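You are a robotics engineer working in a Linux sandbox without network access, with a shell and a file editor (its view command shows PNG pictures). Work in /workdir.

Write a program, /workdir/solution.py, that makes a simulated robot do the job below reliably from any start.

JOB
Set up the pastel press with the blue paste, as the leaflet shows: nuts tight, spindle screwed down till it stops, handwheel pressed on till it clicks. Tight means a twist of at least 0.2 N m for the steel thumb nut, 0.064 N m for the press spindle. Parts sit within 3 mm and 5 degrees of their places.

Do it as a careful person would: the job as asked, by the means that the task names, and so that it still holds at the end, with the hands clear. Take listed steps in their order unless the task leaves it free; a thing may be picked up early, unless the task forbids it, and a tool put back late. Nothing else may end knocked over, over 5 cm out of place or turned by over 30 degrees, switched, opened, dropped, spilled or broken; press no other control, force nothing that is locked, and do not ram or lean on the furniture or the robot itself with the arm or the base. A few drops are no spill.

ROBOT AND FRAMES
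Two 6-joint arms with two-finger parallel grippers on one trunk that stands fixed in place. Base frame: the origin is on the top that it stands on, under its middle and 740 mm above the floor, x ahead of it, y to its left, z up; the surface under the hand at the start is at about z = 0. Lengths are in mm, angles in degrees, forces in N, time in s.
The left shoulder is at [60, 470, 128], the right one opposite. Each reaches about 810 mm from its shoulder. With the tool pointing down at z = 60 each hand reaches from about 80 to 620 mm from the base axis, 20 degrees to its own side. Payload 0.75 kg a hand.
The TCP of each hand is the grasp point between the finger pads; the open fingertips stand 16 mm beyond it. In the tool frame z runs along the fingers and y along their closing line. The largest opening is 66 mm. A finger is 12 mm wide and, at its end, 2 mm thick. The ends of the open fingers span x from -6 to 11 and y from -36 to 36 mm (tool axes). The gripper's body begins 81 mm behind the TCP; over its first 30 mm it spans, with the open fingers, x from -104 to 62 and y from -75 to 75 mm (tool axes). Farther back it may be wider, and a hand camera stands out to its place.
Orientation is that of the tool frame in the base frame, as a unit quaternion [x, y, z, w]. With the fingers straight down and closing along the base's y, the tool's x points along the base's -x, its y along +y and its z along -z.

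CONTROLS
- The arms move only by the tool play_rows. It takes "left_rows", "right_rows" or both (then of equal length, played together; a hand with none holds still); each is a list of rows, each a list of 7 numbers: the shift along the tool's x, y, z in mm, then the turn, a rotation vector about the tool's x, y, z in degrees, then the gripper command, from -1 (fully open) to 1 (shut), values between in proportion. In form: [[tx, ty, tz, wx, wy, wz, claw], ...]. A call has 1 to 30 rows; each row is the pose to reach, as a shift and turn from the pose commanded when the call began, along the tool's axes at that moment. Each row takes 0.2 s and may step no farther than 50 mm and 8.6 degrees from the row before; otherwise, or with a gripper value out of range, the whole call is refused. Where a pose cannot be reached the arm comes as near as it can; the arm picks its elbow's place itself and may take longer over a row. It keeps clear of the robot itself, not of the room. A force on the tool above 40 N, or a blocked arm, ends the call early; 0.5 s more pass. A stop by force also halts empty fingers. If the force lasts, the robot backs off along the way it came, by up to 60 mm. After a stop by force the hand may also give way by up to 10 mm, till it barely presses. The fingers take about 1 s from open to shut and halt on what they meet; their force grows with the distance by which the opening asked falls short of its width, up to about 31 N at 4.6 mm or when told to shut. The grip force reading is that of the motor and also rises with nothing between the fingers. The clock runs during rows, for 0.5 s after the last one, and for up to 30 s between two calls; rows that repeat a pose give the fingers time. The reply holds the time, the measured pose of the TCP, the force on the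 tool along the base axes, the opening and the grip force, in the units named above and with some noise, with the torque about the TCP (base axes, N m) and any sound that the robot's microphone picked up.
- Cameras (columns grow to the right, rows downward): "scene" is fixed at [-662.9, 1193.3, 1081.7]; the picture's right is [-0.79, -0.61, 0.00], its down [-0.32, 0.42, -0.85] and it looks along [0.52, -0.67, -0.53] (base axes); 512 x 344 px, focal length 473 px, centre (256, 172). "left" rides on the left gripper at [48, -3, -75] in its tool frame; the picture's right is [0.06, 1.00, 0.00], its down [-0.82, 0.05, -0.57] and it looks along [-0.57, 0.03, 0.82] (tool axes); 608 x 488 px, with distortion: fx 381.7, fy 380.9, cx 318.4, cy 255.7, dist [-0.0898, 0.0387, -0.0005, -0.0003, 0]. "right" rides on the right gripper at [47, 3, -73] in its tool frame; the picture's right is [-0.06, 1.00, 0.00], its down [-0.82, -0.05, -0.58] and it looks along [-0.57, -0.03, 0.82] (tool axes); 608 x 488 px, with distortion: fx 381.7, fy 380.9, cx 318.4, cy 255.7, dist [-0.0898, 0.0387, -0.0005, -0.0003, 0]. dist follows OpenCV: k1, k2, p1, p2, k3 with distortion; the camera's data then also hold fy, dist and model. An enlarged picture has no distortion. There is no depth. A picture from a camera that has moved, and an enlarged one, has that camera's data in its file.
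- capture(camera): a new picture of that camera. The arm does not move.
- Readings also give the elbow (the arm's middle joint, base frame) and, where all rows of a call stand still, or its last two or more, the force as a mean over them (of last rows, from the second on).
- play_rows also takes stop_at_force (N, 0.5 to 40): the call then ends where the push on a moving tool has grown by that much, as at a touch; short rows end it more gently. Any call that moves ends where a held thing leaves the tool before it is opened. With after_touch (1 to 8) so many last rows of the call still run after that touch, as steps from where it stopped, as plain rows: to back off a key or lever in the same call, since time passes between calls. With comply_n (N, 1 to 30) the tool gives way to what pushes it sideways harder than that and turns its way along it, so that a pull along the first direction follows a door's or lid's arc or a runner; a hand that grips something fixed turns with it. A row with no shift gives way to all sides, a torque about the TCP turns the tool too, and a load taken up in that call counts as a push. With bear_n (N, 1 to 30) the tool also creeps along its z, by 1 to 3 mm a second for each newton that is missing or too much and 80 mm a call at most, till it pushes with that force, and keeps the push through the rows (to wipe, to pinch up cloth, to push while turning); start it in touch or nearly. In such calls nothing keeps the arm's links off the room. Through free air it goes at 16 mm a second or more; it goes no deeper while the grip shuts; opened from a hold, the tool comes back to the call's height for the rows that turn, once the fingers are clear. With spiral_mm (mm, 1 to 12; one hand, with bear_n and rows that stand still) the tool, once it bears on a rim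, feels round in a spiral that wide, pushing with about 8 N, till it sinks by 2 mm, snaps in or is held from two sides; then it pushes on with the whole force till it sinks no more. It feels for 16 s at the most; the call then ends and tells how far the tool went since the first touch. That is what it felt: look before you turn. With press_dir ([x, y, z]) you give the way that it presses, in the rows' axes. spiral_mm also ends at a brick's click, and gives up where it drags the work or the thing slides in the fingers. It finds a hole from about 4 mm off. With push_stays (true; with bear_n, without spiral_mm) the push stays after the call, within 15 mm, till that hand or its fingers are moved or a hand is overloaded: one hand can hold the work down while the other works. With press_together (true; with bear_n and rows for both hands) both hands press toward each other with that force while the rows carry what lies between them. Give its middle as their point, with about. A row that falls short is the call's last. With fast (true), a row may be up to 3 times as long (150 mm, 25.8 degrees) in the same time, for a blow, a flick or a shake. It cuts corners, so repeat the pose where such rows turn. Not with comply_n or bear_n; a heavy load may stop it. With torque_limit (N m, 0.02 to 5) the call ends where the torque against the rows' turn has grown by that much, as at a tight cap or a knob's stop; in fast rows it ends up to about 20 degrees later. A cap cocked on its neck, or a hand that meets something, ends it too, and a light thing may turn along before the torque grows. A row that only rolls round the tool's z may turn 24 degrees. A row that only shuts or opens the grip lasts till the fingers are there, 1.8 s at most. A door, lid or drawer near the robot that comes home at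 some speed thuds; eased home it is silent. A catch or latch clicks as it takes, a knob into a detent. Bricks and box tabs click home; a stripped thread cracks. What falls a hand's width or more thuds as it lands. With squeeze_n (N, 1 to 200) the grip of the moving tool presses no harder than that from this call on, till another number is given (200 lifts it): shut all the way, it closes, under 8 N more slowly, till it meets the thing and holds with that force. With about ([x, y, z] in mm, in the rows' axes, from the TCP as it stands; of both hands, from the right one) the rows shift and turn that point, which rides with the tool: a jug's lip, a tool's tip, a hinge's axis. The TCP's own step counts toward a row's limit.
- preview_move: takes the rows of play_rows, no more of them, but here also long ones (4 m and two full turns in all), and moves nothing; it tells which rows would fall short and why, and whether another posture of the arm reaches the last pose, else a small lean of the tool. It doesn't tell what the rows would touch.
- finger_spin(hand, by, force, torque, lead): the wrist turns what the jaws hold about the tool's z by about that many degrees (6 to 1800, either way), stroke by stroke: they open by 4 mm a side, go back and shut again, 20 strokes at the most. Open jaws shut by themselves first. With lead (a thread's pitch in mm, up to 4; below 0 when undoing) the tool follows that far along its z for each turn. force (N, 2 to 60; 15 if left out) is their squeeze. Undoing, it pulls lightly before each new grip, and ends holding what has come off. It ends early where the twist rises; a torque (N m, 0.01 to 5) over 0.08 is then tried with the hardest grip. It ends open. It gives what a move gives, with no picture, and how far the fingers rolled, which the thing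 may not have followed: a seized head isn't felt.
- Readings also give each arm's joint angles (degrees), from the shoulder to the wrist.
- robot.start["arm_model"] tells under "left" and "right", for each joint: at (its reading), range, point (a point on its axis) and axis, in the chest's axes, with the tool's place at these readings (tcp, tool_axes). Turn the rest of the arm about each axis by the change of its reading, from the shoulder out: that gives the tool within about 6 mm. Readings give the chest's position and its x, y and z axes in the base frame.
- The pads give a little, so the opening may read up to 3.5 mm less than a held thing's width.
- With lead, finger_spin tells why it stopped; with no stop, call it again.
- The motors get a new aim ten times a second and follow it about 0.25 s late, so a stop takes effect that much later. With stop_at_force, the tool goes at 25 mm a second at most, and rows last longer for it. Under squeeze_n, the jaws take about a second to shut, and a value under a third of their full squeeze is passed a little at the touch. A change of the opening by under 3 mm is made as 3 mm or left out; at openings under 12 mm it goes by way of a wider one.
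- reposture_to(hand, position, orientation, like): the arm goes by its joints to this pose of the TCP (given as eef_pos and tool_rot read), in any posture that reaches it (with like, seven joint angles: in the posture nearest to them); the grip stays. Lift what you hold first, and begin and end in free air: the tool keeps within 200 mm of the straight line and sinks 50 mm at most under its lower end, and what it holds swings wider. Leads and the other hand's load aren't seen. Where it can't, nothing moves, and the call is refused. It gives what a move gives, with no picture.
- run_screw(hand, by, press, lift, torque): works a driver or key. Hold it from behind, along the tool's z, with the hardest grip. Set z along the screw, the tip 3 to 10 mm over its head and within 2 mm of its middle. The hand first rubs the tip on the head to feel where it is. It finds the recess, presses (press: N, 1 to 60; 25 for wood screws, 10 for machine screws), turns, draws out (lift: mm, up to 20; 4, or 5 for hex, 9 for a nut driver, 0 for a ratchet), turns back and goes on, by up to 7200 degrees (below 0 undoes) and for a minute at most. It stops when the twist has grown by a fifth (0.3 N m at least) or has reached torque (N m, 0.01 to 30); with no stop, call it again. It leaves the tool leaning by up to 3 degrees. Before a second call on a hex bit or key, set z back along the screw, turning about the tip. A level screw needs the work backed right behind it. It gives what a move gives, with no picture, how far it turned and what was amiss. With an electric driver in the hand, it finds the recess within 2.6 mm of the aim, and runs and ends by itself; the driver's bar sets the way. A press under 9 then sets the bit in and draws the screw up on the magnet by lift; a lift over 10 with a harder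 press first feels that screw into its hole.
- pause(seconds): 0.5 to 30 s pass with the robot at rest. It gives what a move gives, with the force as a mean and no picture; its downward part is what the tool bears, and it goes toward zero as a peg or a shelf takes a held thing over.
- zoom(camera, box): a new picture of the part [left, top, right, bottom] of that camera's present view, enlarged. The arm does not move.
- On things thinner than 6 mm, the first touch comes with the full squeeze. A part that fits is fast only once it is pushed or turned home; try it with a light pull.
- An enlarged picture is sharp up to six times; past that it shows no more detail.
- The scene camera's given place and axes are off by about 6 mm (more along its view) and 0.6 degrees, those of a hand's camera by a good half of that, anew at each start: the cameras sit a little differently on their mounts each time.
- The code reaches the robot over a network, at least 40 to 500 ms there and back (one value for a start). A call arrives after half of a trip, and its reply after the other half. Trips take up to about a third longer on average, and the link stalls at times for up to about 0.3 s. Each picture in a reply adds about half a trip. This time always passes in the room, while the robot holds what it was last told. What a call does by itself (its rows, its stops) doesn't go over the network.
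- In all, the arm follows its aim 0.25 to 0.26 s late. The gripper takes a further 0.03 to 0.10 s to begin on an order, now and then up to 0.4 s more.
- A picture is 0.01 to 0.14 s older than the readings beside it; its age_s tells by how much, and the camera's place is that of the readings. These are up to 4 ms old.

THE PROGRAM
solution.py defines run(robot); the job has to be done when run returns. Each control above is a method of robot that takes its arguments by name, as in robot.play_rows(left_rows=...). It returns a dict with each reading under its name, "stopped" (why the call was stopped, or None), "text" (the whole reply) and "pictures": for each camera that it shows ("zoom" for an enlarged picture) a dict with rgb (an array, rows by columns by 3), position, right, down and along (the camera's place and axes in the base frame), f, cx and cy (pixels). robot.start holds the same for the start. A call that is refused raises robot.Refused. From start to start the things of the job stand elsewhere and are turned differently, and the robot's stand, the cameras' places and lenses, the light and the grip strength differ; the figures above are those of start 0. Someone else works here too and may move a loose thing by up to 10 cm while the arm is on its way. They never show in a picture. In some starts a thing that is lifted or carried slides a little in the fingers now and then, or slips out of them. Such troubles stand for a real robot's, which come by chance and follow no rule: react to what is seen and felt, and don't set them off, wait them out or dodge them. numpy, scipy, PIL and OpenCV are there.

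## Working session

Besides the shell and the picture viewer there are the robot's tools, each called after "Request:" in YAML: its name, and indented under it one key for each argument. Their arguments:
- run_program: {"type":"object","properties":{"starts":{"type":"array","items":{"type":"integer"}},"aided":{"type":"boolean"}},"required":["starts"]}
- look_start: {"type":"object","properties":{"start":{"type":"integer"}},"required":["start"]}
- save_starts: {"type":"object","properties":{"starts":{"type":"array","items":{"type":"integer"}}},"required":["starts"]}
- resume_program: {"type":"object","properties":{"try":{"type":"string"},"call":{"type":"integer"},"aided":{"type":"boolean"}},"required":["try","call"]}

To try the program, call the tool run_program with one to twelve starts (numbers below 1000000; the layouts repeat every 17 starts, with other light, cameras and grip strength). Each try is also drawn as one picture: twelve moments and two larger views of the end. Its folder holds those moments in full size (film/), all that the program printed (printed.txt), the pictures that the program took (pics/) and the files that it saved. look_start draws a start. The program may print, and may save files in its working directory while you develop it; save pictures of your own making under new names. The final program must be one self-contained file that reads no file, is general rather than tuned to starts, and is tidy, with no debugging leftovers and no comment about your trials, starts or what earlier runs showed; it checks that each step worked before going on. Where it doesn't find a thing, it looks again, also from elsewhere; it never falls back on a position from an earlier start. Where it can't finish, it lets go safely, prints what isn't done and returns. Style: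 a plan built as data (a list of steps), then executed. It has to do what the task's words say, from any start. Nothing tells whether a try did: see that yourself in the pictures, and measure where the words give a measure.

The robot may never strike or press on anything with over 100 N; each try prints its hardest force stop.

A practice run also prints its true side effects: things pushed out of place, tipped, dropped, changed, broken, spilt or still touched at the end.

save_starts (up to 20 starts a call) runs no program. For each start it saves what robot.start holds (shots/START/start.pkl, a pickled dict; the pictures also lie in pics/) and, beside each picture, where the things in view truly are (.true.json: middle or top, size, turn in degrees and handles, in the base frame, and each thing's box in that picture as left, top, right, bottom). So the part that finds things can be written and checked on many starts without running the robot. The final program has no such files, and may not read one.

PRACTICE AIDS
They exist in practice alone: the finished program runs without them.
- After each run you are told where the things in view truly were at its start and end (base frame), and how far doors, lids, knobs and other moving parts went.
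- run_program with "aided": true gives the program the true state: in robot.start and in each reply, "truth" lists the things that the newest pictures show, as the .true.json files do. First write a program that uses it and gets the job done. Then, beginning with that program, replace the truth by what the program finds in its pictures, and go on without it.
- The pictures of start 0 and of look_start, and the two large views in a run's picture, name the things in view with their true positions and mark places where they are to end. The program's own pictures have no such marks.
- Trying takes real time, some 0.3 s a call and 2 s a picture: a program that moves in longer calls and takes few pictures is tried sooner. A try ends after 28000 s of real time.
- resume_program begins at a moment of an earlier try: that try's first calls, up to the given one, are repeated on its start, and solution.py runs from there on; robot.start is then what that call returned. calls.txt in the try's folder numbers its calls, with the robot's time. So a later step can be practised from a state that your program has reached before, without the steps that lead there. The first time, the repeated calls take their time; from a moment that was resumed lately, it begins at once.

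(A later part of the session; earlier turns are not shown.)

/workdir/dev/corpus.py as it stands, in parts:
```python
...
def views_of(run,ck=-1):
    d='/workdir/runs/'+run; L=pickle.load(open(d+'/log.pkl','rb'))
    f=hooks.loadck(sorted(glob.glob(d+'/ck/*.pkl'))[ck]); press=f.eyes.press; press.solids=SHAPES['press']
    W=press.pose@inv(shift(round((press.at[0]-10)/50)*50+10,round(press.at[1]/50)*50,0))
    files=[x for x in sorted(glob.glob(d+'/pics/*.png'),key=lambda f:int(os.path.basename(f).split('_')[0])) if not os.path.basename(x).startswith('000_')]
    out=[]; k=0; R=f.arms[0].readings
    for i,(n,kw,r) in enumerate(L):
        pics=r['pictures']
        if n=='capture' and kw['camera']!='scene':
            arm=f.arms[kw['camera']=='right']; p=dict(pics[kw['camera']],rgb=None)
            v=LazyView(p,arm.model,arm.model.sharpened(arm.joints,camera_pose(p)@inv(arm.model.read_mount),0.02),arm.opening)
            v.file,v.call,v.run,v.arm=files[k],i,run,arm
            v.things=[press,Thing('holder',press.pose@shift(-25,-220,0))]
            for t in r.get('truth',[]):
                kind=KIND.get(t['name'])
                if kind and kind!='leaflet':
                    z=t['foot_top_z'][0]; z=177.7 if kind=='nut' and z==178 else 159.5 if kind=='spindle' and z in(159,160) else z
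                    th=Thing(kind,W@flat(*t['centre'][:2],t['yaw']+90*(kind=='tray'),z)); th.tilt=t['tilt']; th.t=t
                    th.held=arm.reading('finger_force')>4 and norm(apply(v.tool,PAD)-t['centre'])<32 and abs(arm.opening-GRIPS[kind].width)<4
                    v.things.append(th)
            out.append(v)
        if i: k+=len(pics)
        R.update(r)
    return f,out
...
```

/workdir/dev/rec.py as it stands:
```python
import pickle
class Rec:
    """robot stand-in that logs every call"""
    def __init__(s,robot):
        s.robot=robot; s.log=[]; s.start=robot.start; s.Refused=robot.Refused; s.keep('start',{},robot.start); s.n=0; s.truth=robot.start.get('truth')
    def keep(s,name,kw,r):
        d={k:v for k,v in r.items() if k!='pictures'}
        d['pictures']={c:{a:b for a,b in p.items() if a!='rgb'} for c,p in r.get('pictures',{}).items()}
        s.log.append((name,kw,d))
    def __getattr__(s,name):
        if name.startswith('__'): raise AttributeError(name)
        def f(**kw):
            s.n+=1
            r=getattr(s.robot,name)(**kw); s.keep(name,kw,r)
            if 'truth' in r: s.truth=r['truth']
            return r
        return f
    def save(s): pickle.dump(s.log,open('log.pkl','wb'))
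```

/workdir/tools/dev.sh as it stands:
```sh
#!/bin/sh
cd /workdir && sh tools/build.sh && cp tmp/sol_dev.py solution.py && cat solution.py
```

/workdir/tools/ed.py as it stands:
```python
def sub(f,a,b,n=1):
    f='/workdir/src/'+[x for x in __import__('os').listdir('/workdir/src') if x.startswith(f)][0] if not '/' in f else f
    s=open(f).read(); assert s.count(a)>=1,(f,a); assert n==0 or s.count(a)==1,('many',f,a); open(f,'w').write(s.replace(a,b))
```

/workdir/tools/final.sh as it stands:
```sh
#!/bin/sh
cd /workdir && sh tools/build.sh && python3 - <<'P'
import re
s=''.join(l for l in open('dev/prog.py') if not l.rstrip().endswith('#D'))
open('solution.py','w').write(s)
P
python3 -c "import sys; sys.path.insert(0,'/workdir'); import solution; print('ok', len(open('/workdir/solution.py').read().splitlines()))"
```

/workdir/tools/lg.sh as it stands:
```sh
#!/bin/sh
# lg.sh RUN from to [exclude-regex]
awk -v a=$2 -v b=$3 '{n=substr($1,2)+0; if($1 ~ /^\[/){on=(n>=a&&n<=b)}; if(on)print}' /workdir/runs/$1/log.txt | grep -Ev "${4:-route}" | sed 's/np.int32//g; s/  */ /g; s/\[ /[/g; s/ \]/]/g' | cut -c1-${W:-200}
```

```bash
cd /workdir && awk '$2>600 && $2<840' runs/030_start23/calls.txt | grep -n capture | tr '\n' ';'; echo; ls runs/030_start23/pics/*.png | xargs -n1 basename | awk -F_ '$1>280 && $1<450' | tr '\n' ' '; ls runs/030_start23; cat runs/030_start23/pics/$(ls runs/030_start23/pics | grep json | sed -n 100p)
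```

```text
2:297 602.4 s capture;5:300 608.3 s capture;7:302 612.2 s capture;15:310 624.9 s capture;26:321 649.4 s capture;28:323 652.9 s capture;32:327 659.1 s capture;36:331 667.4 s capture;41:336 674.8 s capture;48:343 690.0 s capture;53:348 700.4 s capture;59:354 713.2 s capture;65:360 726.3 s capture;72:367 741.9 s capture;78:373 754.9 s capture;83:378 765.9 s capture;88:383 776.5 s capture;92:387 785.0 s capture;97:392 792.0 s capture;102:397 802.6 s capture;107:402 809.5 s capture;111:406 817.7 s capture;115:410 823.4 s capture;121:416 836.4 s capture;
291_right.png 294_left.png 297_left.png 306_left.png 309_left.png 316_left.png 318_left.png 320_left.png 332_left.png 334_left.png 336_left.png 338_left.png 340_left.png 342_left.png 346_left.png 348_left.png 356_left.png 368_left.png 370_left.png 374_left.png 378_left.png 383_left.png 391_left.png 396_left.png 402_left.png 409_left.png 416_left.png 423_left.png 428_left.png 433_left.png 437_left.png 442_left.png 448_left.png calls.txt
film
film.png
pics
printed.txt
solution.py
{"position": [293.0, 53.9, 266.8], "right": [0.1903, 0.9816, -0.0141], "down": [0.5817, -0.1012, 0.8071], "along": [0.7908, -0.1618, -0.5904], "f": 381.7, "cx": 318.4, "cy": 255.7, "fy": 380.9, "dist": [-0.0898, 0.0387, -0.0005, -0.0003, 0], "model": "radial", "age_s": 0.037}
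```

```bash
cd /workdir && cat tools/mont.py; rm -f tmp/a.png; P=runs/030_start23/pics; python3 tools/mont.py tmp/a.png 4 0.62 $P/{309,316,318,320,332,334,336,338,340,342,346,348,356,368,370,374}_left.png
```

```text
import sys, cv2, numpy as np
# usage: mont.py out cols scale files...
out,cols,sc=sys.argv[1],int(sys.argv[2]),float(sys.argv[3])
ims=[]
for f in sys.argv[4:]:
    rot=f.endswith(':r')
    if rot: f=f[:-2]
    im=cv2.imread(f)
    if rot: im=im[::-1,::-1].copy()
    im=cv2.resize(im,None,fx=sc,fy=sc,interpolation=cv2.INTER_AREA if sc<1 else cv2.INTER_CUBIC)
    cv2.putText(im,'/'.join(f.split('/')[-3:]).replace('pics/',''),(3,12),0,0.4,(0,0,255),1)
    ims.append(im)
h=max(i.shape[0] for i in ims); w=max(i.shape[1] for i in ims)
rows=(len(ims)+cols-1)//cols
M=np.zeros((rows*h,cols*w,3),np.uint8)
for k,i in enumerate(ims):
    M[k//cols*h:k//cols*h+i.shape[0],k%cols*w:k%cols*w+i.shape[1]]=i
cv2.imwrite(out,M)
```

View /workdir/tmp/a.png

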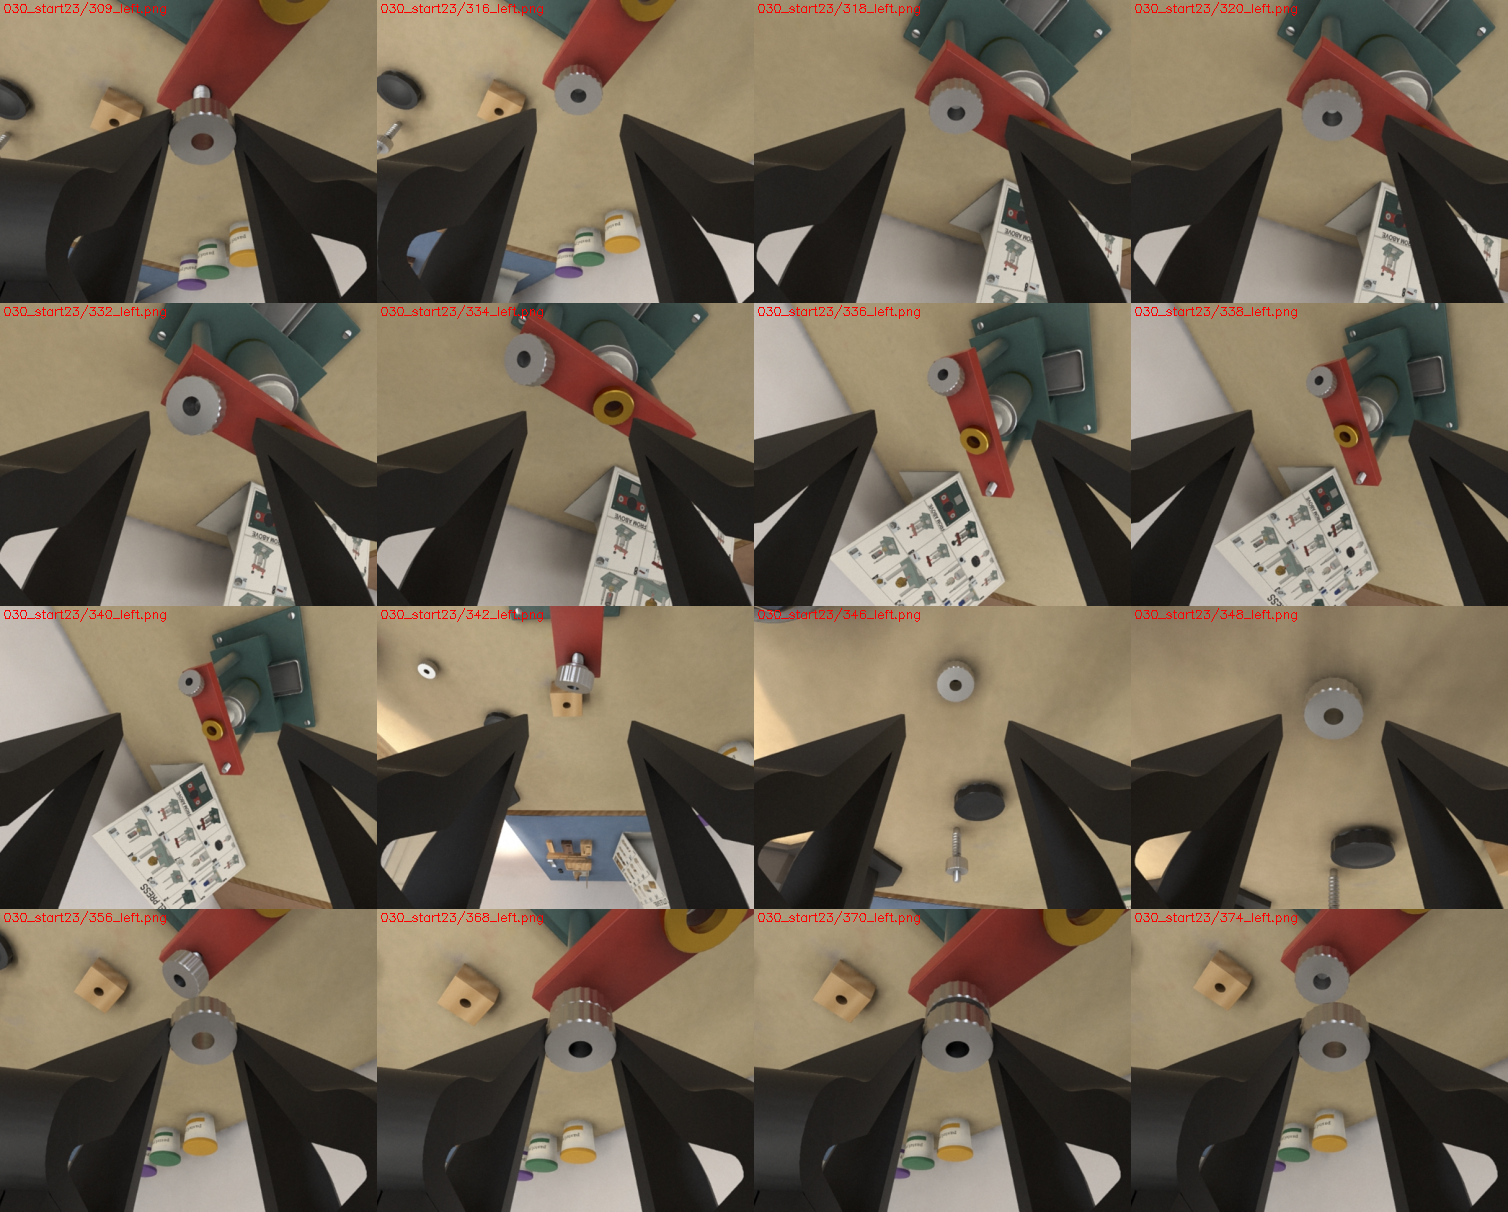

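```bash
cd /workdir && sed -n 268,302p runs/030_start23/calls.txt | tr '\n' ';'; echo; for n in 316 318 320 332 334; do cat runs/030_start23/pics/${n}_left.json | cut -c1-150; echo; done; python3 - <<'E'
import cv2,numpy as np
P='runs/030_start23/pics/%d_left.png'
ims=[]
for n,(x,y) in ((316,(325,145)),(318,(325,170)),(320,(325,180)),(332,(315,165)),(334,(245,90)),(336,(310,120)),(342,(315,110)),(356,(300,100))):
    im=cv2.imread(P%n); ims.append(cv2.resize(cv2.getRectSubPix(im,(130,130),(x,y)),None,fx=2.7,fy=2.7,interpolation=cv2.INTER_CUBIC))
cv2.imwrite('tmp/a.png',np.vstack([np.hstack(ims[:4]),np.hstack(ims[4:])]))
E
```

```text
268 546.6 s play_rows;269 547.6 s play_rows;270 548.7 s play_rows;271 551.3 s play_rows;272 551.5 s capture;273 556.4 s play_rows;274 556.6 s capture;275 560.4 s play_rows;276 560.6 s capture;277 562.2 s play_rows;278 563.4 s play_rows;279 564.3 s play_rows;280 565.7 s play_rows;281 571.4 s play_rows;282 572.5 s play_rows;283 573.7 s play_rows;284 574.6 s play_rows;285 576.6 s play_rows;286 582.6 s play_rows;287 582.8 s capture;288 584.9 s play_rows;289 585.1 s capture;290 589.2 s play_rows;291 589.4 s capture;292 592.0 s play_rows;293 592.3 s capture;294 595.0 s play_rows;295 595.3 s capture;296 602.1 s play_rows;297 602.4 s capture;298 604.5 s play_rows;299 608.1 s play_rows;300 608.3 s capture;301 612.0 s play_rows;302 612.2 s capture;
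{"position": [323.7, 100.9, 309.2], "right": [0.854, 0.5203, -0.0001], "down": [0.3592, -0.5895, 0.7236], "along": [0.3765, -0.6179, -0.6903], "f": 38

{"position": [302.6, 6.1, 291.5], "right": [-0.5261, 0.8503, -0.0138], "down": [0.5923, 0.378, 0.7115], "along": [0.6103, 0.366, -0.7025], "f": 381.7,

{"position": [306.8, 9.1, 279.3], "right": [-0.5284, 0.849, -0.014], "down": [0.5889, 0.3783, 0.7143], "along": [0.6116, 0.3692, -0.6998], "f": 381.7,

{"position": [302.9, 5.4, 286.8], "right": [-0.5215, 0.8532, -0.0119], "down": [0.5891, 0.37, 0.7183], "along": [0.6172, 0.3676, -0.6956], "f": 381.7,

{"position": [295.4, 31.4, 320.4], "right": [-0.5217, 0.8529, -0.0221], "down": [0.5854, 0.3766, 0.718], "along": [0.6206, 0.3616, -0.6957], "f": 381.
```

View /workdir/tmp/a.png

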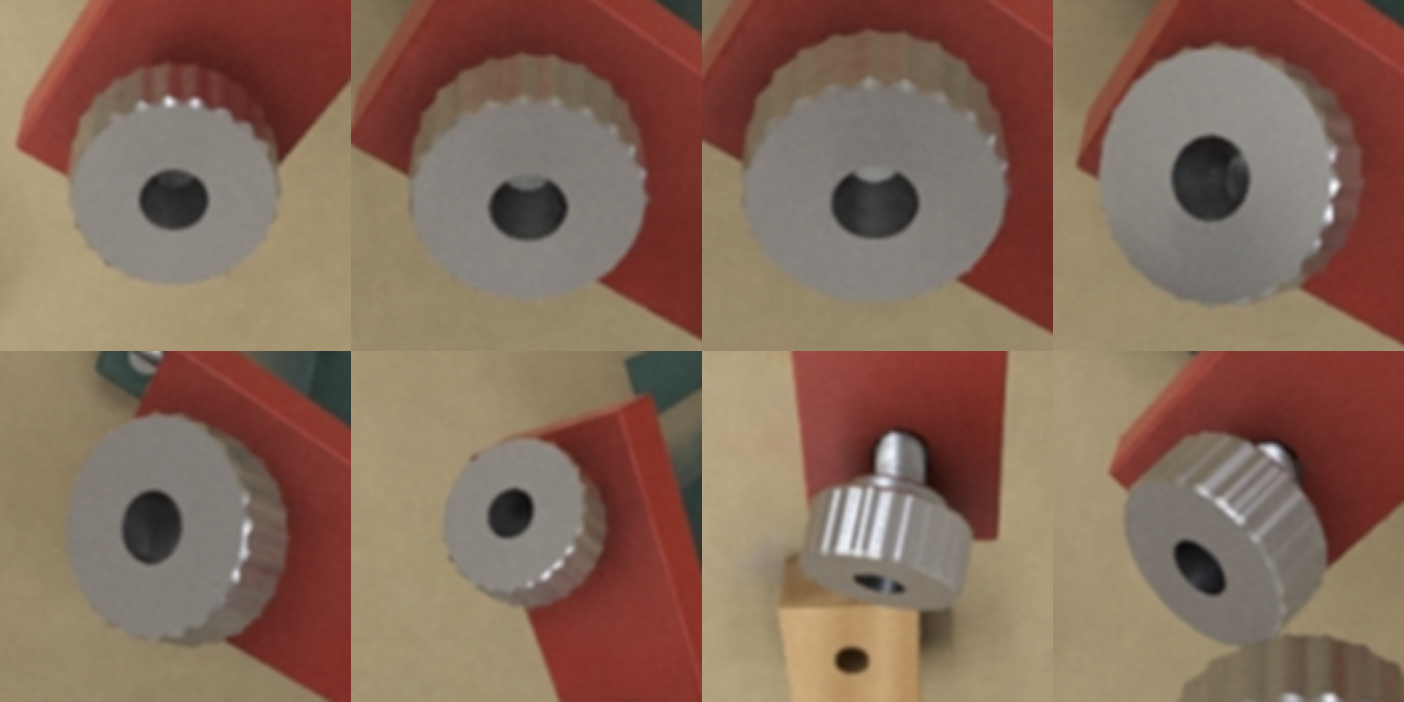

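```bash
cd /workdir && ls -la --time-style=full-iso runs/030_start23/solution.py runs/030_start*/printed.txt tools/final.sh | cut -c30-; uptime; sed -i 's/GRIPS\[kind\].width/grip_width(th,holds(kind)[0][1])/' dev/corpus.py; grep -n GRIPS dev/*.py | grep -v prog.py; sh tools/dev.sh
```

```text
7 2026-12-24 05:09:49.929076499 +0000 runs/030_start19/printed.txt
2 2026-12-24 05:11:45.693071300 +0000 runs/030_start21/printed.txt
7 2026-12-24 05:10:19.201075184 +0000 runs/030_start22/printed.txt
6 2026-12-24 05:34:16.993010614 +0000 runs/030_start23/printed.txt
0 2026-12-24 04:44:25.300414346 +0000 runs/030_start23/solution.py
2 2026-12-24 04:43:43.609146840 +0000 tools/final.sh
 05:36:49 up  4:22,  0 users,  load average: 0.00, 0.00, 0.04
import sys; sys.path.insert(0,'/workdir/dev')
from devrun import full
def run(robot): full(robot)
```

```bash
cd /workdir && python3 - <<'E'
import sys; sys.path.insert(0,'tools')
from ed import sub
sub('/workdir/dev/rec.py',"            s.n+=1\n","            s.n+=1\n            if s.n>s.cap: raise RuntimeError('call cap')\n")
sub('/workdir/dev/rec.py','    def __init__(s,robot):','    cap=760\n    def __init__(s,robot):')
E
```

```text
(no output)
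```

Request:
run_program:
  starts: [23,7,8,9,13,15,16,20,27,29,17,6]
  aided: true

```text
start 23: the program ran to its end; ended at 1223 s after 568 calls; force stops 0; side effects: none; picture: runs/031_start23/film.png
truly, at the start (base frame, mm): catch tray middle [286.0, 315.0, 8.0], turned -91.0 degrees; brass die middle [407.0, 307.0, 16.0], turned 55.0 degrees; steel barrel middle [472.0, 96.0, 35.0], turned -131.0 degrees; blue paste slug middle [149.0, 347.0, 23.0], turned -160.0 degrees; white piston middle [145.0, 149.0, 16.0], turned -119.0 degrees; red yoke middle [405.0, -270.0, 11.0], turned 133.0 degrees; steel thumb nut middle [119.0, -58.0, 8.0], turned 126.0 degrees; steel thumb nut middle [200.0, -10.0, 8.0], turned 153.0 degrees; press spindle middle [201.0, -259.0, 37.0], turned -146.0 degrees; black handwheel middle [198.0, -183.0, 9.0], turned -29.0 degrees
truly, at the end (base frame, mm): catch tray middle [335.0, 99.0, 16.0], turned 90.0 degrees; brass die middle [359.0, 99.0, 54.0], turned 19.0 degrees; steel barrel middle [359.0, 100.0, 93.0], turned 74.0 degrees; white piston middle [358.0, 99.0, 132.0], turned -101.0 degrees; red yoke middle [360.0, 99.0, 167.0], turned -90.0 degrees; steel thumb nut middle [360.0, 158.0, 177.0], turned 146.0 degrees; steel thumb nut middle [360.0, 42.0, 177.0], turned 145.0 degrees; press spindle middle [360.0, 99.0, 186.0], turned 42.0 degrees; black handwheel middle [360.0, 99.0, 219.0], turned 3.0 degrees; press leaflet middle [625.0, 483.0, 133.0], turned -89.0 degrees
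While trying to slide the catch tray under the bridge: the tray has swung in the fingers.

start 7: the program ran to its end; ended at 1052 s after 560 calls; force stops 0; side effects: none; picture: runs/031_start7/film.png
truly, at the start (base frame, mm): catch tray middle [202.0, -9.0, 8.0], turned -105.0 degrees; brass die middle [404.0, -70.0, 16.0], turned -30.0 degrees; steel barrel middle [315.0, 85.0, 35.0], turned 138.0 degrees; blue paste slug middle [199.0, 174.0, 23.0], turned 64.0 degrees; white piston middle [372.0, 248.0, 16.0], turned 111.0 degrees; red yoke middle [300.0, -455.0, 11.0], turned -164.0 degrees; steel thumb nut middle [38.0, -322.0, 8.0], turned -171.0 degrees; steel thumb nut middle [107.0, -182.0, 8.0], turned 165.0 degrees; press spindle middle [357.0, -326.0, 37.0], turned -11.0 degrees; black handwheel middle [287.0, -312.0, 9.0], turned 64.0 degrees; press leaflet middle [540.0, 202.0, 133.0], turned -86.0 degrees
truly, at the end (base frame, mm): catch tray middle [231.0, -149.0, 16.0], turned 89.0 degrees; steel barrel middle [260.0, -149.0, 93.0], turned 138.0 degrees; white piston middle [260.0, -149.0, 132.0], turned 51.0 degrees; red yoke middle [260.0, -150.0, 167.0], turned -90.0 degrees; steel thumb nut middle [260.0, -92.0, 177.0], turned -167.0 degrees; steel thumb nut middle [260.0, -208.0, 177.0], turned 95.0 degrees; press spindle middle [260.0, -150.0, 186.0], turned 35.0 degrees; black handwheel middle [260.0, -150.0, 219.0], turned 76.0 degrees; yellow paste tub middle [600.0, -530.0, 40.0], turned -81.0 degrees; press leaflet middle [540.0, 202.0, 133.0], turned -86.0 degrees

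start 8: the program ran to its end; ended at 1512 s after 760 calls; force stops 0; side effects: none; picture: runs/031_start8/film.png
truly, at the start (base frame, mm): catch tray middle [293.0, 441.0, 8.0], turned -170.0 degrees; brass die middle [294.0, 319.0, 16.0], turned -7.0 degrees; steel barrel middle [247.0, 193.0, 35.0], turned 99.0 degrees; blue paste slug middle [389.0, 122.0, 23.0], turned -53.0 degrees; white piston middle [324.0, 248.0, 16.0], turned -158.0 degrees; red yoke middle [-10.0, -187.0, 11.0], turned 91.0 degrees; steel thumb nut middle [464.0, 1.0, 8.0], turned -111.0 degrees; steel thumb nut middle [81.0, -111.0, 8.0], turned -49.0 degrees; press spindle middle [127.0, -190.0, 37.0], turned -4.0 degrees; black handwheel middle [148.0, -278.0, 9.0], turned 140.0 degrees; press leaflet middle [527.0, 405.0, 133.0], turned -98.0 degrees; green paste tub middle [588.0, -445.0, 40.0], turned -95.0 degrees; purple paste tub middle [600.0, -560.0, 40.0], turned -109.0 degrees; yellow paste tub middle [600.0, -330.0, 40.0], turned -81.0 degrees
truly, at the end (base frame, mm): catch tray middle [235.0, 49.0, 16.0], turned -90.0 degrees; brass die middle [259.0, 50.0, 54.0], turned -134.0 degrees; steel barrel middle [259.0, 50.0, 93.0], turned -10.0 degrees; white piston middle [258.0, 50.0, 132.0], turned -119.0 degrees; red yoke middle [260.0, 50.0, 167.0], turned 89.0 degrees; steel thumb nut middle [260.0, 108.0, 177.0], turned -104.0 degrees; steel thumb nut middle [260.0, -8.0, 177.0], turned -139.0 degrees; press spindle middle [137.0, -168.0, 12.0], turned -18.0 degrees; black handwheel middle [148.0, -278.0, 9.0], turned 140.0 degrees; press leaflet middle [527.0, 405.0, 133.0], turned -98.0 degrees; yellow paste tub middle [600.0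, -330.0, 40.0], turned -81.0 degrees; green paste tub middle [588.0, -445.0, 40.0], turned -95.0 degrees
While trying to slide the catch tray under the bridge: the tray does not sit as it should.
While trying to slide the catch tray under the bridge: the tray has swung in the fingers.
While trying to slide the catch tray under the bridge: the right hand was stopped on its way.
While trying to slide the catch tray under the bridge: the right hand was stopped on its way.
While trying to set the die in the bridge: the die has left the fingers.
While trying to screw the spindle down till it stops: the spindle has left the fingers.
While trying to screw the spindle down till it stops: no spindle is to be seen.
While trying to screw the spindle down till it stops: no spindle is to be seen.
While trying to screw the spindle down till it stops: no spindle is to be seen.
While trying to screw the spindle down till it stops: no spindle is to be seen.

start 9: the program ran to its end; ended at 1227 s after 600 calls; force stops 0; side effects: none; picture: runs/031_start9/film.png
truly, at the start (base frame, mm): catch tray middle [283.0, 227.0, 8.0], turned -70.0 degrees; brass die middle [174.0, 279.0, 16.0], turned 13.0 degrees; steel barrel middle [398.0, 30.0, 35.0], turned 149.0 degrees; blue paste slug middle [495.0, -7.0, 23.0], turned 101.0 degrees; white piston middle [219.0, 437.0, 16.0], turned 18.0 degrees; red yoke middle [272.0, -490.0, 11.0], turned -86.0 degrees; steel thumb nut middle [440.0, -48.0, 8.0], turned -179.0 degrees; steel thumb nut middle [151.0, -340.0, 8.0], turned 53.0 degrees; press spindle middle [101.0, -221.0, 37.0], turned -98.0 degrees; black handwheel middle [399.0, -266.0, 9.0], turned 161.0 degrees; press leaflet middle [552.0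, 368.0, 133.0], turned -105.0 degrees; green paste tub middle [638.0, -545.0, 40.0], turned -95.0 degrees
truly, at the end (base frame, mm): catch tray middle [285.0, -51.0, 16.0], turned -90.0 degrees; brass die middle [310.0, -50.0, 54.0], turned -107.0 degrees; steel barrel middle [309.0, -50.0, 93.0], turned 89.0 degrees; white piston middle [309.0, -49.0, 132.0], turned 126.0 degrees; red yoke middle [309.0, -51.0, 167.0], turned 90.0 degrees; steel thumb nut middle [310.0, -108.0, 177.0], turned 106.0 degrees; steel thumb nut middle [310.0, 8.0, 177.0], turned 175.0 degrees; press spindle middle [309.0, -51.0, 186.0], turned -125.0 degrees; black handwheel middle [309.0, -51.0, 219.0], turned -163.0 degrees; press leaflet middle [552.0, 368.0, 133.0], turned -105.0 degrees

start 13: the program ran to its end; ended at 1264 s after 578 calls; force stops 0; side effects: none; picture: runs/031_start13/film.png
truly, at the start (base frame, mm): catch tray middle [87.0, 173.0, 8.0], turned -36.0 degrees; brass die middle [312.0, 361.0, 16.0], turned 77.0 degrees; steel barrel middle [428.0, 262.0, 35.0], turned -155.0 degrees; blue paste slug middle [300.0, 116.0, 23.0], turned 65.0 degrees; white piston middle [195.0, 220.0, 16.0], turned 4.0 degrees; red yoke middle [28.0, -296.0, 11.0], turned -43.0 degrees; steel thumb nut middle [154.0, -117.0, 8.0], turned -93.0 degrees; steel thumb nut middle [329.0, -182.0, 8.0], turned 18.0 degrees; press spindle middle [216.0, -185.0, 37.0], turned 47.0 degrees; black handwheel middle [390.0, -326.0, 9.0], turned 174.0 degrees; press leaflet middle [578.0, 279.0, 133.0], turned -91.0 degrees; green paste tub middle [638.0, -545.0, 40.0], turned -95.0 degrees
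truly, at the end (base frame, mm): catch tray middle [285.0, -51.0, 16.0], turned 90.0 degrees; brass die middle [309.0, -50.0, 54.0], turned 42.0 degrees; steel barrel middle [309.0, -50.0, 93.0], turned -2.0 degrees; white piston middle [308.0, -50.0, 132.0], turned -140.0 degrees; red yoke middle [309.0, -51.0, 167.0], turned -90.0 degrees; steel thumb nut middle [310.0, -108.0, 177.0], turned -137.0 degrees; steel thumb nut middle [310.0, 8.0, 177.0], turned 15.0 degrees; press spindle middle [309.0, -51.0, 186.0], turned 36.0 degrees; black handwheel middle [309.0, -51.0, 219.0], turned -150.0 degrees; press leaflet middle [578.0, 279.0, 133.0], turned -91.0 degrees

start 15: the program ran to its end; ended at 1462 s after 760 calls; force stops 0; side effects: none; picture: runs/031_start15/film.png
truly, at the start (base frame, mm): catch tray middle [231.0, 272.0, 8.0], turned -133.0 degrees; brass die middle [37.0, 135.0, 16.0], turned -142.0 degrees; steel barrel middle [384.0, -100.0, 35.0], turned -129.0 degrees; blue paste slug middle [248.0, 372.0, 23.0], turned 174.0 degrees; white piston middle [277.0, 167.0, 16.0], turned 177.0 degrees; red yoke middle [290.0, -278.0, 11.0], turned 74.0 degrees; steel thumb nut middle [147.0, 118.0, 8.0], turned 71.0 degrees; steel thumb nut middle [105.0, -346.0, 8.0], turned 80.0 degrees; press spindle middle [488.0, -285.0, 37.0], turned 105.0 degrees; black handwheel middle [389.0, -233.0, 9.0], turned -45.0 degrees; press leaflet middle [513.0, 405.0, 133.0], turned -85.0 degrees
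truly, at the end (base frame, mm): catch tray middle [235.0, -1.0, 16.0], turned -90.0 degrees; brass die middle [259.0, 0.0, 54.0], turned -117.0 degrees; steel barrel middle [260.0, 0.0, 93.0], turned -113.0 degrees; white piston middle [260.0, 0.0, 132.0], turned 164.0 degrees; red yoke middle [260.0, -1.0, 167.0], turned 90.0 degrees; steel thumb nut middle [260.0, -58.0, 177.0], turned 3.0 degrees; steel thumb nut middle [260.0, 58.0, 185.0], turned -49.0 degrees; press spindle middle [488.0, -285.0, 37.0], turned 105.0 degrees; black handwheel middle [389.0, -233.0, 9.0], turned -45.0 degrees; press leaflet middle [513.0, 405.0, 133.0], turned -85.0 degrees; green paste tub middle [588.0, -495.0, 40.0], turned -95.0 degrees; yellow paste tub middle [600.0, -380.0, 40.0], turned -81.0 degrees; purple paste tub middle [600.0, -610.0, 40.0], turned -109.0 degrees
While trying to tighten the left thumb nut: the nut does not sit as it should.
While trying to tighten the left thumb nut: the nut is not where it was.
While trying to tighten the left thumb nut: no nut is to be seen.
While trying to tighten the left thumb nut: no nut is to be seen.
While trying to tighten the left thumb nut: no nut is to be seen.
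While trying to tighten the left thumb nut: no nut is to be seen.
While trying to tighten the left thumb nut: the nut is not where it was.
While trying to tighten the left thumb nut: no nut is to be seen.

start 16: the program ran to its end; ended at 1173 s after 602 calls; force stops 0; side effects: none; picture: runs/031_start16/film.png
truly, at the start (base frame, mm): catch tray middle [110.0, 149.0, 8.0], turned 108.0 degrees; brass die middle [196.0, 389.0, 16.0], turned 56.0 degrees; steel barrel middle [481.0, -12.0, 35.0], turned -40.0 degrees; blue paste slug middle [286.0, 271.0, 23.0], turned -12.0 degrees; white piston middle [390.0, 334.0, 16.0], turned 162.0 degrees; red yoke middle [110.0, -117.0, 11.0], turned -1.0 degrees; steel thumb nut middle [310.0, -193.0, 8.0], turned -117.0 degrees; steel thumb nut middle [479.0, -179.0, 8.0], turned -75.0 degrees; press spindle middle [496.0, -132.0, 37.0], turned 174.0 degrees; black handwheel middle [93.0, -335.0, 9.0], turned -125.0 degrees; press leaflet middle [529.0, 359.0, 133.0], turned -90.0 degrees
truly, at the end (base frame, mm): catch tray middle [285.0, -51.0, 16.0], turned 91.0 degrees; brass die middle [310.0, -49.0, 54.0], turned -42.0 degrees; steel barrel middle [310.0, -50.0, 93.0], turned -110.0 degrees; white piston middle [310.0, -49.0, 132.0], turned 18.0 degrees; red yoke middle [310.0, -51.0, 167.0], turned 90.0 degrees; steel thumb nut middle [310.0, 8.0, 177.0], turned -161.0 degrees; steel thumb nut middle [310.0, -108.0, 177.0], turned -95.0 degrees; press spindle middle [310.0, -51.0, 186.0], turned 172.0 degrees; black handwheel middle [310.0, -51.0, 219.0], turned 92.0 degrees; press leaflet middle [529.0, 359.0, 133.0], turned -90.0 degrees
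While trying to set the die in the bridge: the die has left the fingers.

start 20: the program ran to its end; ended at 1415 s after 627 calls; force stops 0; side effects: none; picture: runs/031_start20/film.png
truly, at the start (base frame, mm): catch tray middle [137.0, 252.0, 8.0], turned -53.0 degrees; brass die middle [189.0, 129.0, 16.0], turned 46.0 degrees; steel barrel middle [287.0, 160.0, 35.0], turned -122.0 degrees; blue paste slug middle [409.0, 13.0, 23.0], turned 131.0 degrees; white piston middle [403.0, 175.0, 16.0], turned 123.0 degrees; red yoke middle [546.0, -236.0, 11.0], turned 61.0 degrees; steel thumb nut middle [422.0, -103.0, 8.0], turned 39.0 degrees; steel thumb nut middle [351.0, -339.0, 8.0], turned 120.0 degrees; press spindle middle [240.0, -235.0, 37.0], turned 68.0 degrees; black handwheel middle [171.0, -293.0, 9.0], turned 6.0 degrees; press leaflet middle [604.0, 204.0, 133.0], turned -93.0 degrees
truly, at the end (base frame, mm): catch tray middle [285.0, -51.0, 16.0], turned -90.0 degrees; steel barrel middle [309.0, -50.0, 93.0], turned 112.0 degrees; white piston middle [309.0, -49.0, 132.0], turned 159.0 degrees; red yoke middle [310.0, -51.0, 167.0], turned 90.0 degrees; steel thumb nut middle [310.0, -108.0, 177.0], turned 20.0 degrees; steel thumb nut middle [310.0, 8.0, 177.0], turned 138.0 degrees; press spindle middle [310.0, -51.0, 186.0], turned 79.0 degrees; black handwheel middle [310.0, -51.0, 219.0], turned 42.0 degrees
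While trying to set the barrel on the die: the barrel is not where it was.

start 27: the program ran to its end; ended at 1447 s after 600 calls; force stops 0; side effects: none; picture: runs/031_start27/film.png
truly, at the start (base frame, mm): catch tray middle [90.0, 292.0, 8.0], turned 175.0 degrees; brass die middle [278.0, 230.0, 16.0], turned -3.0 degrees; steel barrel middle [290.0, 61.0, 35.0], turned -2.0 degrees; blue paste slug middle [349.0, -10.0, 23.0], turned 78.0 degrees; white piston middle [280.0, 132.0, 16.0], turned -120.0 degrees; red yoke middle [433.0, -305.0, 11.0], turned 31.0 degrees; steel thumb nut middle [104.0, -326.0, 8.0], turned -23.0 degrees; steel thumb nut middle [96.0, -252.0, 8.0], turned -68.0 degrees; press spindle middle [367.0, -74.0, 37.0], turned -100.0 degrees; black handwheel middle [371.0, -169.0, 9.0], turned 91.0 degrees; press leaflet middle [531.0, 222.0, 133.0], turned -94.0 degrees
truly, at the end (base frame, mm): catch tray middle [54.0, 378.0, 8.0], turned 169.0 degrees; brass die middle [278.0, 230.0, 16.0], turned -3.0 degrees; steel barrel middle [290.0, 61.0, 35.0], turned -2.0 degrees; blue paste slug middle [349.0, -10.0, 23.0], turned 78.0 degrees; white piston middle [280.0, 132.0, 16.0], turned -120.0 degrees; red yoke middle [433.0, -305.0, 11.0], turned 31.0 degrees; steel thumb nut middle [104.0, -326.0, 8.0], turned -23.0 degrees; steel thumb nut middle [96.0, -252.0, 8.0], turned -68.0 degrees; press spindle middle [367.0, -74.0, 37.0], turned -100.0 degrees; black handwheel middle [371.0, -169.0, 9.0], turned 91.0 degrees; green paste tub middle [588.0, -595.0, 40.0], turned -95.0 degrees; yellow paste tub middle [600.0, -480.0, 40.0], turned -81.0 degrees; purple paste tub middle [600.0,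 -710.0, 40.0], turned -109.0 degrees; press leaflet middle [531.0, 222.0, 133.0], turned -94.0 degrees
While trying to slide the catch tray under the bridge: the tray is not where it was.
While trying to slide the catch tray under the bridge: no tray is to be seen.
While trying to slide the catch tray under the bridge: no tray is to be seen.
While trying to slide the catch tray under the bridge: no tray is to be seen.
While trying to slide the catch tray under the bridge: no tray is to be seen.
While trying to slide the catch tray under the bridge: no tray is to be seen.
While trying to slide the catch tray under the bridge: no tray is to be seen.
While trying to slide the catch tray under the bridge: no tray is to be seen.
While trying to slide the catch tray under the bridge: no tray is to be seen.
While trying to slide the catch tray under the bridge: no tray is to be seen.

start 29: the program ran to its end; ended at 1251 s after 628 calls; force stops 0; side effects: none; picture: runs/031_start29/film.png
truly, at the start (base frame, mm): catch tray middle [228.0, 124.0, 8.0], turned -6.0 degrees; brass die middle [397.0, 206.0, 16.0], turned -100.0 degrees; steel barrel middle [93.0, 129.0, 35.0], turned -90.0 degrees; blue paste slug middle [455.0, 323.0, 23.0], turned 11.0 degrees; white piston middle [514.0, 112.0, 16.0], turned -40.0 degrees; red yoke middle [499.0, -57.0, 11.0], turned 107.0 degrees; steel thumb nut middle [408.0, -146.0, 8.0], turned -14.0 degrees; steel thumb nut middle [175.0, -294.0, 8.0], turned -26.0 degrees; press spindle middle [229.0, -111.0, 37.0], turned 104.0 degrees
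truly, at the end (base frame, mm): catch tray middle [335.0, 1.0, 16.0], turned -90.0 degrees; brass die middle [359.0, 1.0, 54.0], turned -73.0 degrees; steel barrel middle [359.0, 1.0, 93.0], turned 91.0 degrees; white piston middle [360.0, 1.0, 132.0], turned -123.0 degrees; red yoke middle [359.0, 0.0, 167.0], turned 90.0 degrees; steel thumb nut middle [360.0, -58.0, 177.0], turned -47.0 degrees; steel thumb nut middle [360.0, 58.0, 177.0], turned 56.0 degrees; black handwheel middle [359.0, 0.0, 220.0], turned -79.0 degrees; press leaflet middle [634.0, 391.0, 133.0], turned -91.0 degrees
While trying to set the die in the bridge: the die is not where it was.

start 17: the program ran to its end; ended at 1212 s after 589 calls; force stops 0; side effects: none; picture: runs/031_start17/film.png
truly, at the start (base frame, mm): catch tray middle [188.0, 314.0, 8.0], turned 79.0 degrees; brass die middle [184.0, 103.0, 16.0], turned -112.0 degrees; steel barrel middle [279.0, 412.0, 35.0], turned 102.0 degrees; blue paste slug middle [280.0, 66.0, 23.0], turned 157.0 degrees; white piston middle [340.0, -91.0, 16.0], turned 156.0 degrees; red yoke middle [230.0, -422.0, 11.0], turned -2.0 degrees; steel thumb nut middle [258.0, -247.0, 8.0], turned -92.0 degrees; steel thumb nut middle [454.0, -313.0, 8.0], turned 108.0 degrees; press spindle middle [30.0, -256.0, 37.0], turned 87.0 degrees; black handwheel middle [273.0, -543.0, 9.0], turned -156.0 degrees; press leaflet middle [509.0, 95.0, 133.0], turned -96.0 degrees
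truly, at the end (base frame, mm): catch tray middle [235.0, -99.0, 16.0], turned -90.0 degrees; brass die middle [260.0, -101.0, 54.0], turned -160.0 degrees; steel barrel middle [260.0, -101.0, 93.0], turned -128.0 degrees; blue paste slug middle [260.0, -101.0, 93.0], turned 150.0 degrees; white piston middle [260.0, -101.0, 132.0], turned 48.0 degrees; red yoke middle [260.0, -101.0, 167.0], turned 90.0 degrees; steel thumb nut middle [260.0, -42.0, 177.0], turned -48.0 degrees; steel thumb nut middle [260.0, -158.0, 177.0], turned 120.0 degrees; black handwheel middle [260.0, -101.0, 219.0], turned -114.0 degrees; yellow paste tub middle [600.0, -480.0, 40.0], turned -81.0 degrees; green paste tub middle [588.0, -595.0, 40.0], turned -95.0 degrees
While trying to set the yoke on the posts: the yoke has left the fingers.

start 6: the program ran to its end; ended at 1469 s after 674 calls; force stops 0; side effects: none; picture: runs/031_start6/film.png
truly, at the start (base frame, mm): catch tray middle [286.0, 315.0, 8.0], turned -91.0 degrees; brass die middle [407.0, 306.0, 16.0], turned 55.0 degrees; steel barrel middle [472.0, 95.0, 35.0], turned -131.0 degrees; blue paste slug middle [149.0, 347.0, 23.0], turned -160.0 degrees; white piston middle [145.0, 149.0, 16.0], turned -119.0 degrees; red yoke middle [405.0, -270.0, 11.0], turned 133.0 degrees; steel thumb nut middle [119.0, -58.0, 8.0], turned 126.0 degrees; steel thumb nut middle [200.0, -10.0, 8.0], turned 153.0 degrees; press spindle middle [201.0, -259.0, 37.0], turned -146.0 degrees; black handwheel middle [198.0, -183.0, 9.0], turned -29.0 degrees
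truly, at the end (base frame, mm): catch tray middle [335.0, 99.0, 16.0], turned -90.0 degrees; brass die middle [360.0, 100.0, 54.0], turned 20.0 degrees; steel barrel middle [360.0, 99.0, 93.0], turned 73.0 degrees; white piston middle [359.0, 99.0, 132.0], turned -95.0 degrees; red yoke middle [360.0, 100.0, 167.0], turned -91.0 degrees; steel thumb nut middle [360.0, 158.0, 177.0], turned 130.0 degrees; steel thumb nut middle [360.0, 42.0, 177.0], turned -25.0 degrees; black handwheel middle [360.0, 100.0, 219.0], turned 6.0 degrees; press leaflet middle [625.0, 483.0, 133.0], turned -89.0 degrees
```

```bash
cd /workdir; echo ---7; grep -n "ACTION" runs/031_start7/log.txt | head -3; W=170 sh tools/lg.sh 031_start7 85 125 'route|settle'; echo ---29; tail -32 runs/031_start29/log.txt | grep -v route | cut -c1-190
```

```text
---7
50:[66] ACTION deliver tray 126.9
86:[96] ACTION slide_home tray 187.0
110:[120] ACTION deliver die 228.4
[88] held tray 0.88 220 [-0.01 -0.01 0.02 -0.19 0.02 0.]
[88] sight press 0.9 128 [0.25 -0.04 0.12 -0. 0. -0.04]
[88] hover [0.05 0.14 -0.61 0.62 -0.18 0.22]
[88] TRUTH tray true-believed [-16.47 1.06 3.96] at [-120. 1. 27.] yaw 90.0 tilt 1 believed tilt 0.65
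[89] lower 6.47 [179.49 -151.22] [-5.3 -7. 0.8]
[90] lower 2.45 [181.73 -150.8] [-0.9 -5.7 3.1]
[91] lower 1.7 [182.11 -150.81] [-0.3 -6.2 3.]
[92] lower -0.11 [182.88 -150.83] [-0.2 -5.1 3.]
[92] lowered -0.11 (0, 0) [2.56 1.24 -0.09]
[96] locate tray 0.99 164 0.16 [-1.05 -1.43 -0.01 0.42 -0.06 -0.88]
[96] TRUTH tray true-believed [-13.5 2. 0.35] at [-85. 2. 16.] yaw 89.0 tilt 0 believed tilt 0.0
[96] ACTION slide_home tray 187.0
[96] GRIP tray right cost 41.88 lean 0.0 [188.92 -151.29 8.]
[99] sight tray 0.79 128 [-0.02 0.08 1.03 -0. 0. -0.16]
[101] sight tray 0.76 181 [0.07 -0.27 0.42 0.01 -0.04 -0.1]
[101] lower 15.67 [145.33 -150.98] [0.1 -0.1 1.2]
[102] lower 8.66 [145.91 -151.03] [-0.1 1.3 1.1]
[103] lower 1.16 [146.21 -150.39] [0.6 1.1 2.8]
[104] lower -0.88 [145.79 -151.02] [0.5 1.3 2.6]
[105] reached [-0.1 0.22 -0.93]
[106] gripped [-0.23 0.25 -0.89] 50.4 32.7 [-0.1 0. 0.4]
[107] slide [-3.61 -0.62 0.15] [-3. -3.3 2.3]
[108] slide [-1.15 -1.08 0.05] [-1.4 -3.7 -0.4]
[109] slide [0.57 -0.39 0.16] [-2. -4.8 -0.2]
[110] slide [3.68 -0.23 0.2] [-2.7 -4.9 0.7]
[111] slide [5.19 -0.4 0.08] [-3.6 -3.8 2.9]
[112] slide [8.11 0.25 0.14] [-2.9 -3.4 2.4]
[117] locate tray 0.97 97 0.42 [-2.28 1.74 -2.64 0.07 -0.53 -0.53]
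[117] TRUTH tray true-believed [-3.5 1. 0.35] at [-29. 1. 16.] yaw 89.0 tilt 0 believed tilt 0.0
[119] locate tray 0.98 83 0.58 [0.1 0.79 0.76 -0.12 -0.11 -0.58]
[119] TRUTH tray true-believed [-1.14 1. 0.35] at [-29. 1. 16.] yaw 89.0 tilt 0 believed tilt 0.0
[120] CHECKPOINT done 1 tray 228.4
[120] ACTION deliver die 228.4
[120] GRIP die right cost 20.94 lean 0.0 [401.08 -71.62 0.]
[123] sight die 0.69 347 [3.21 -1.59 0.2 -0.03 0.03 -0.35]
[125] sight die 0.82 498 [0.13 -0.19 0.11 -0.01 -0.01 0.44]
---29
[603] held handwheel 0.79 317 [-0.02 -0.01  0.02  0.02 -0.06 -0.01]
[603] sight press 0.62 34 [ 0.06 -0.22 -0.18  0.   -0.    0.  ]
[603] sight spindle 0.88 25 [ 0.07  0.41  0.22 -0.01  0.    0.  ]
[603] hover [ 0.05  0.45 -0.06  0.29  0.09 -0.09]
[603]    TRUTH handwheel true-believed [ 0.02 -0.16  0.06] at [ -1.   0. 235.] yaw -80.0 tilt 0 believed tilt 0.3
[603]    lower 14.45 [361.88   1.93] [4.6 7.5 3.1]
[604]    lower 6.98 [362.21   1.17] [6.  7.5 3.1]
[605]    lower 0.29 [362.07   1.19] [5.9 7.8 2.3]
[605] lowered 0.29 (0, 0) [-0.17 -0.45  0.29]
[609] locate handwheel 0.83 234 0.11 [ 0.78  0.08  0.29 -0.09 -0.1  -0.  ]
[609]    TRUTH handwheel true-believed [-0.3  0.1  0.5] at [ -1.   0. 221.] yaw -79.0 tilt 0 believed tilt 0.0
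[609] ACTION press_home handwheel 1207.8
[609] PUSH left 63.15 20.0
[613]    settle [0.3  1.22 0.6 ]
[614]    settle [-0.92 -0.18 -0.45]
[615]    push [-0.36 -0.98  3.07] [ 5.2 -7.2  3.8]
[616]    push [-0.75 -0.63  2.93] [ 5.3 -7.7  6.2]
[617]    push [-1.28 -0.16  2.69] [ 4.3 -7.1  7.7]
[618]    push [-1.55  0.25  2.55] [ 6.9 -8.3  9.9]
[619]    push [-1.57  0.42  2.66] [ 7.3 -9.6 11.6]
[620]    push [-1.69  0.63  2.66] [ 5.8 -7.9 13.9]
[621]    push [-1.92  0.92  2.51] [ 5.5 -8.7 15.9]
[622]    push [-2.23  1.09  2.3 ] [ 5.7 -7.2 18.1]
[623]    ! None ['heard: snap']
[623]    push [-2.43  0.88  1.38] [ 6.1 -7.9 17.3]
[626] locate handwheel 0.8 231 0.09 [-0.7   0.01  0.64 -0.06 -0.03  0.  ]
[626]    TRUTH handwheel true-believed [-0.62 -0.61  1.  ] at [ -1.   0. 220.] yaw -79.0 tilt 0 believed tilt 0.0
[627] CHECKPOINT done 10 handwheel 1245.5
[628] FINISHED 1251.2
```

```bash
cd /workdir && W=170 sh tools/lg.sh 031_start7 60 88 'route|settle' | cut -c1-1500; ls runs/031_start7/ov | head -40 | tr '\n' ' '; O=runs/031_start7/ov; rm -f tmp/a.png; python3 tools/mont.py tmp/a.png 3 0.85 $(ls $O/*.png | awk -F/ '{n=$NF+0; if(n>66&&n<=119)print}' | head -9)
```

```text
[60] sight press 0.91 384 [-0.77 -0.5 -1.34 0.05 0.11 -0.04]
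[62] sight press 0.88 386 [0.34 0.04 -0.21 0.06 -0. 0.01]
[64] sight press 0.86 371 [0.48 0.43 0.48 -0.06 -0.01 -0.02]
[65] rated [('holder', 0.82, 0.59, [231.0, -371.0]), ('tray', 0.76, 0.8, [198.0, -10.0]), ('tray', 0.39, 0.45, [162.0, -0.0]), ('tray', 0.48, 0.44, [232.0, -20.0]), ('die
[66] CHECKPOINT survey 126.9
[66] ACTION deliver tray 126.9
[66] GRIP tray right cost 29.87 lean 0.0 [198.29 -10.05 0.]
[68] sight tray 0.68 147 [-7.13 1.96 -1.81 -0.08 -0.02 0.31]
[70] sight tray 0.96 228 [-2.81 -0.01 -2.57 -0.03 0.05 0.35]
[72] lower 18.64 [193.43 -7.97] [-0.9 1.4 1.8]
[73] lower 11.88 [193.29 -8.33] [-0.2 1.8 1.7]
[74] lower 4.62 [193.45 -8.37] [0.4 2.1 2.1]
[75] lower -0.09 [193.7 -8.33] [0.6 1.3 2.6]
[76] reached [0.95 -0.77 -0.61]
[77] gripped [0.93 -1.5 -0.04] 50.4 32.2 [0.4 -2.4 0.3]
[81] held tray 0.89 228 [6.05 0.25 2.82 -0.66 0.83 0.16]
[81] sight press 0.87 108 [0.53 0.62 0.34 0.05 -0.01 -0.01]
[81] hover [-1.42 -0.67 39.76 0.54 0.72 -0.23]
[81] TRUTH tray true-believed [-15.82 0.26 3.59] at [-118. 1. 67.] yaw 90.0 tilt 0 believed tilt 0.9
[88] held tray 0.88 220 [-0.01 -0.01 0.02 -0.19 0.02 0.]
[88] sight press 0.9 128 [0.25 -0.04 0.12 -0. 0. -0.04]
[88] hover [0.05 0.14 -0.61 0.62 -0.18 0.22]
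[88] TRUTH tray true-believed [-16.47 1.06 3.96] at [-120. 1. 27.] yaw 90.0 tilt 1 believed tilt 0.65
0023.png 0025.png 0027.png 0029.png 0031.png 0033.png 0054.png 0056.png 0058.png 0060.png 0062.png 0064.png 0068.png 0070.png 0081.png 0088.png 0096.png 0099.png 0101.png 0117.png 0119.png 0123.png 0125.png 0135.png 0138.png 0145.png 0149.png 0151.png 0161.png 0166.png 0173.png 0176.png 0178.png 0189.png 0191.png 0200.png 0204.png 0206.png 0215.png 0219.png 
```

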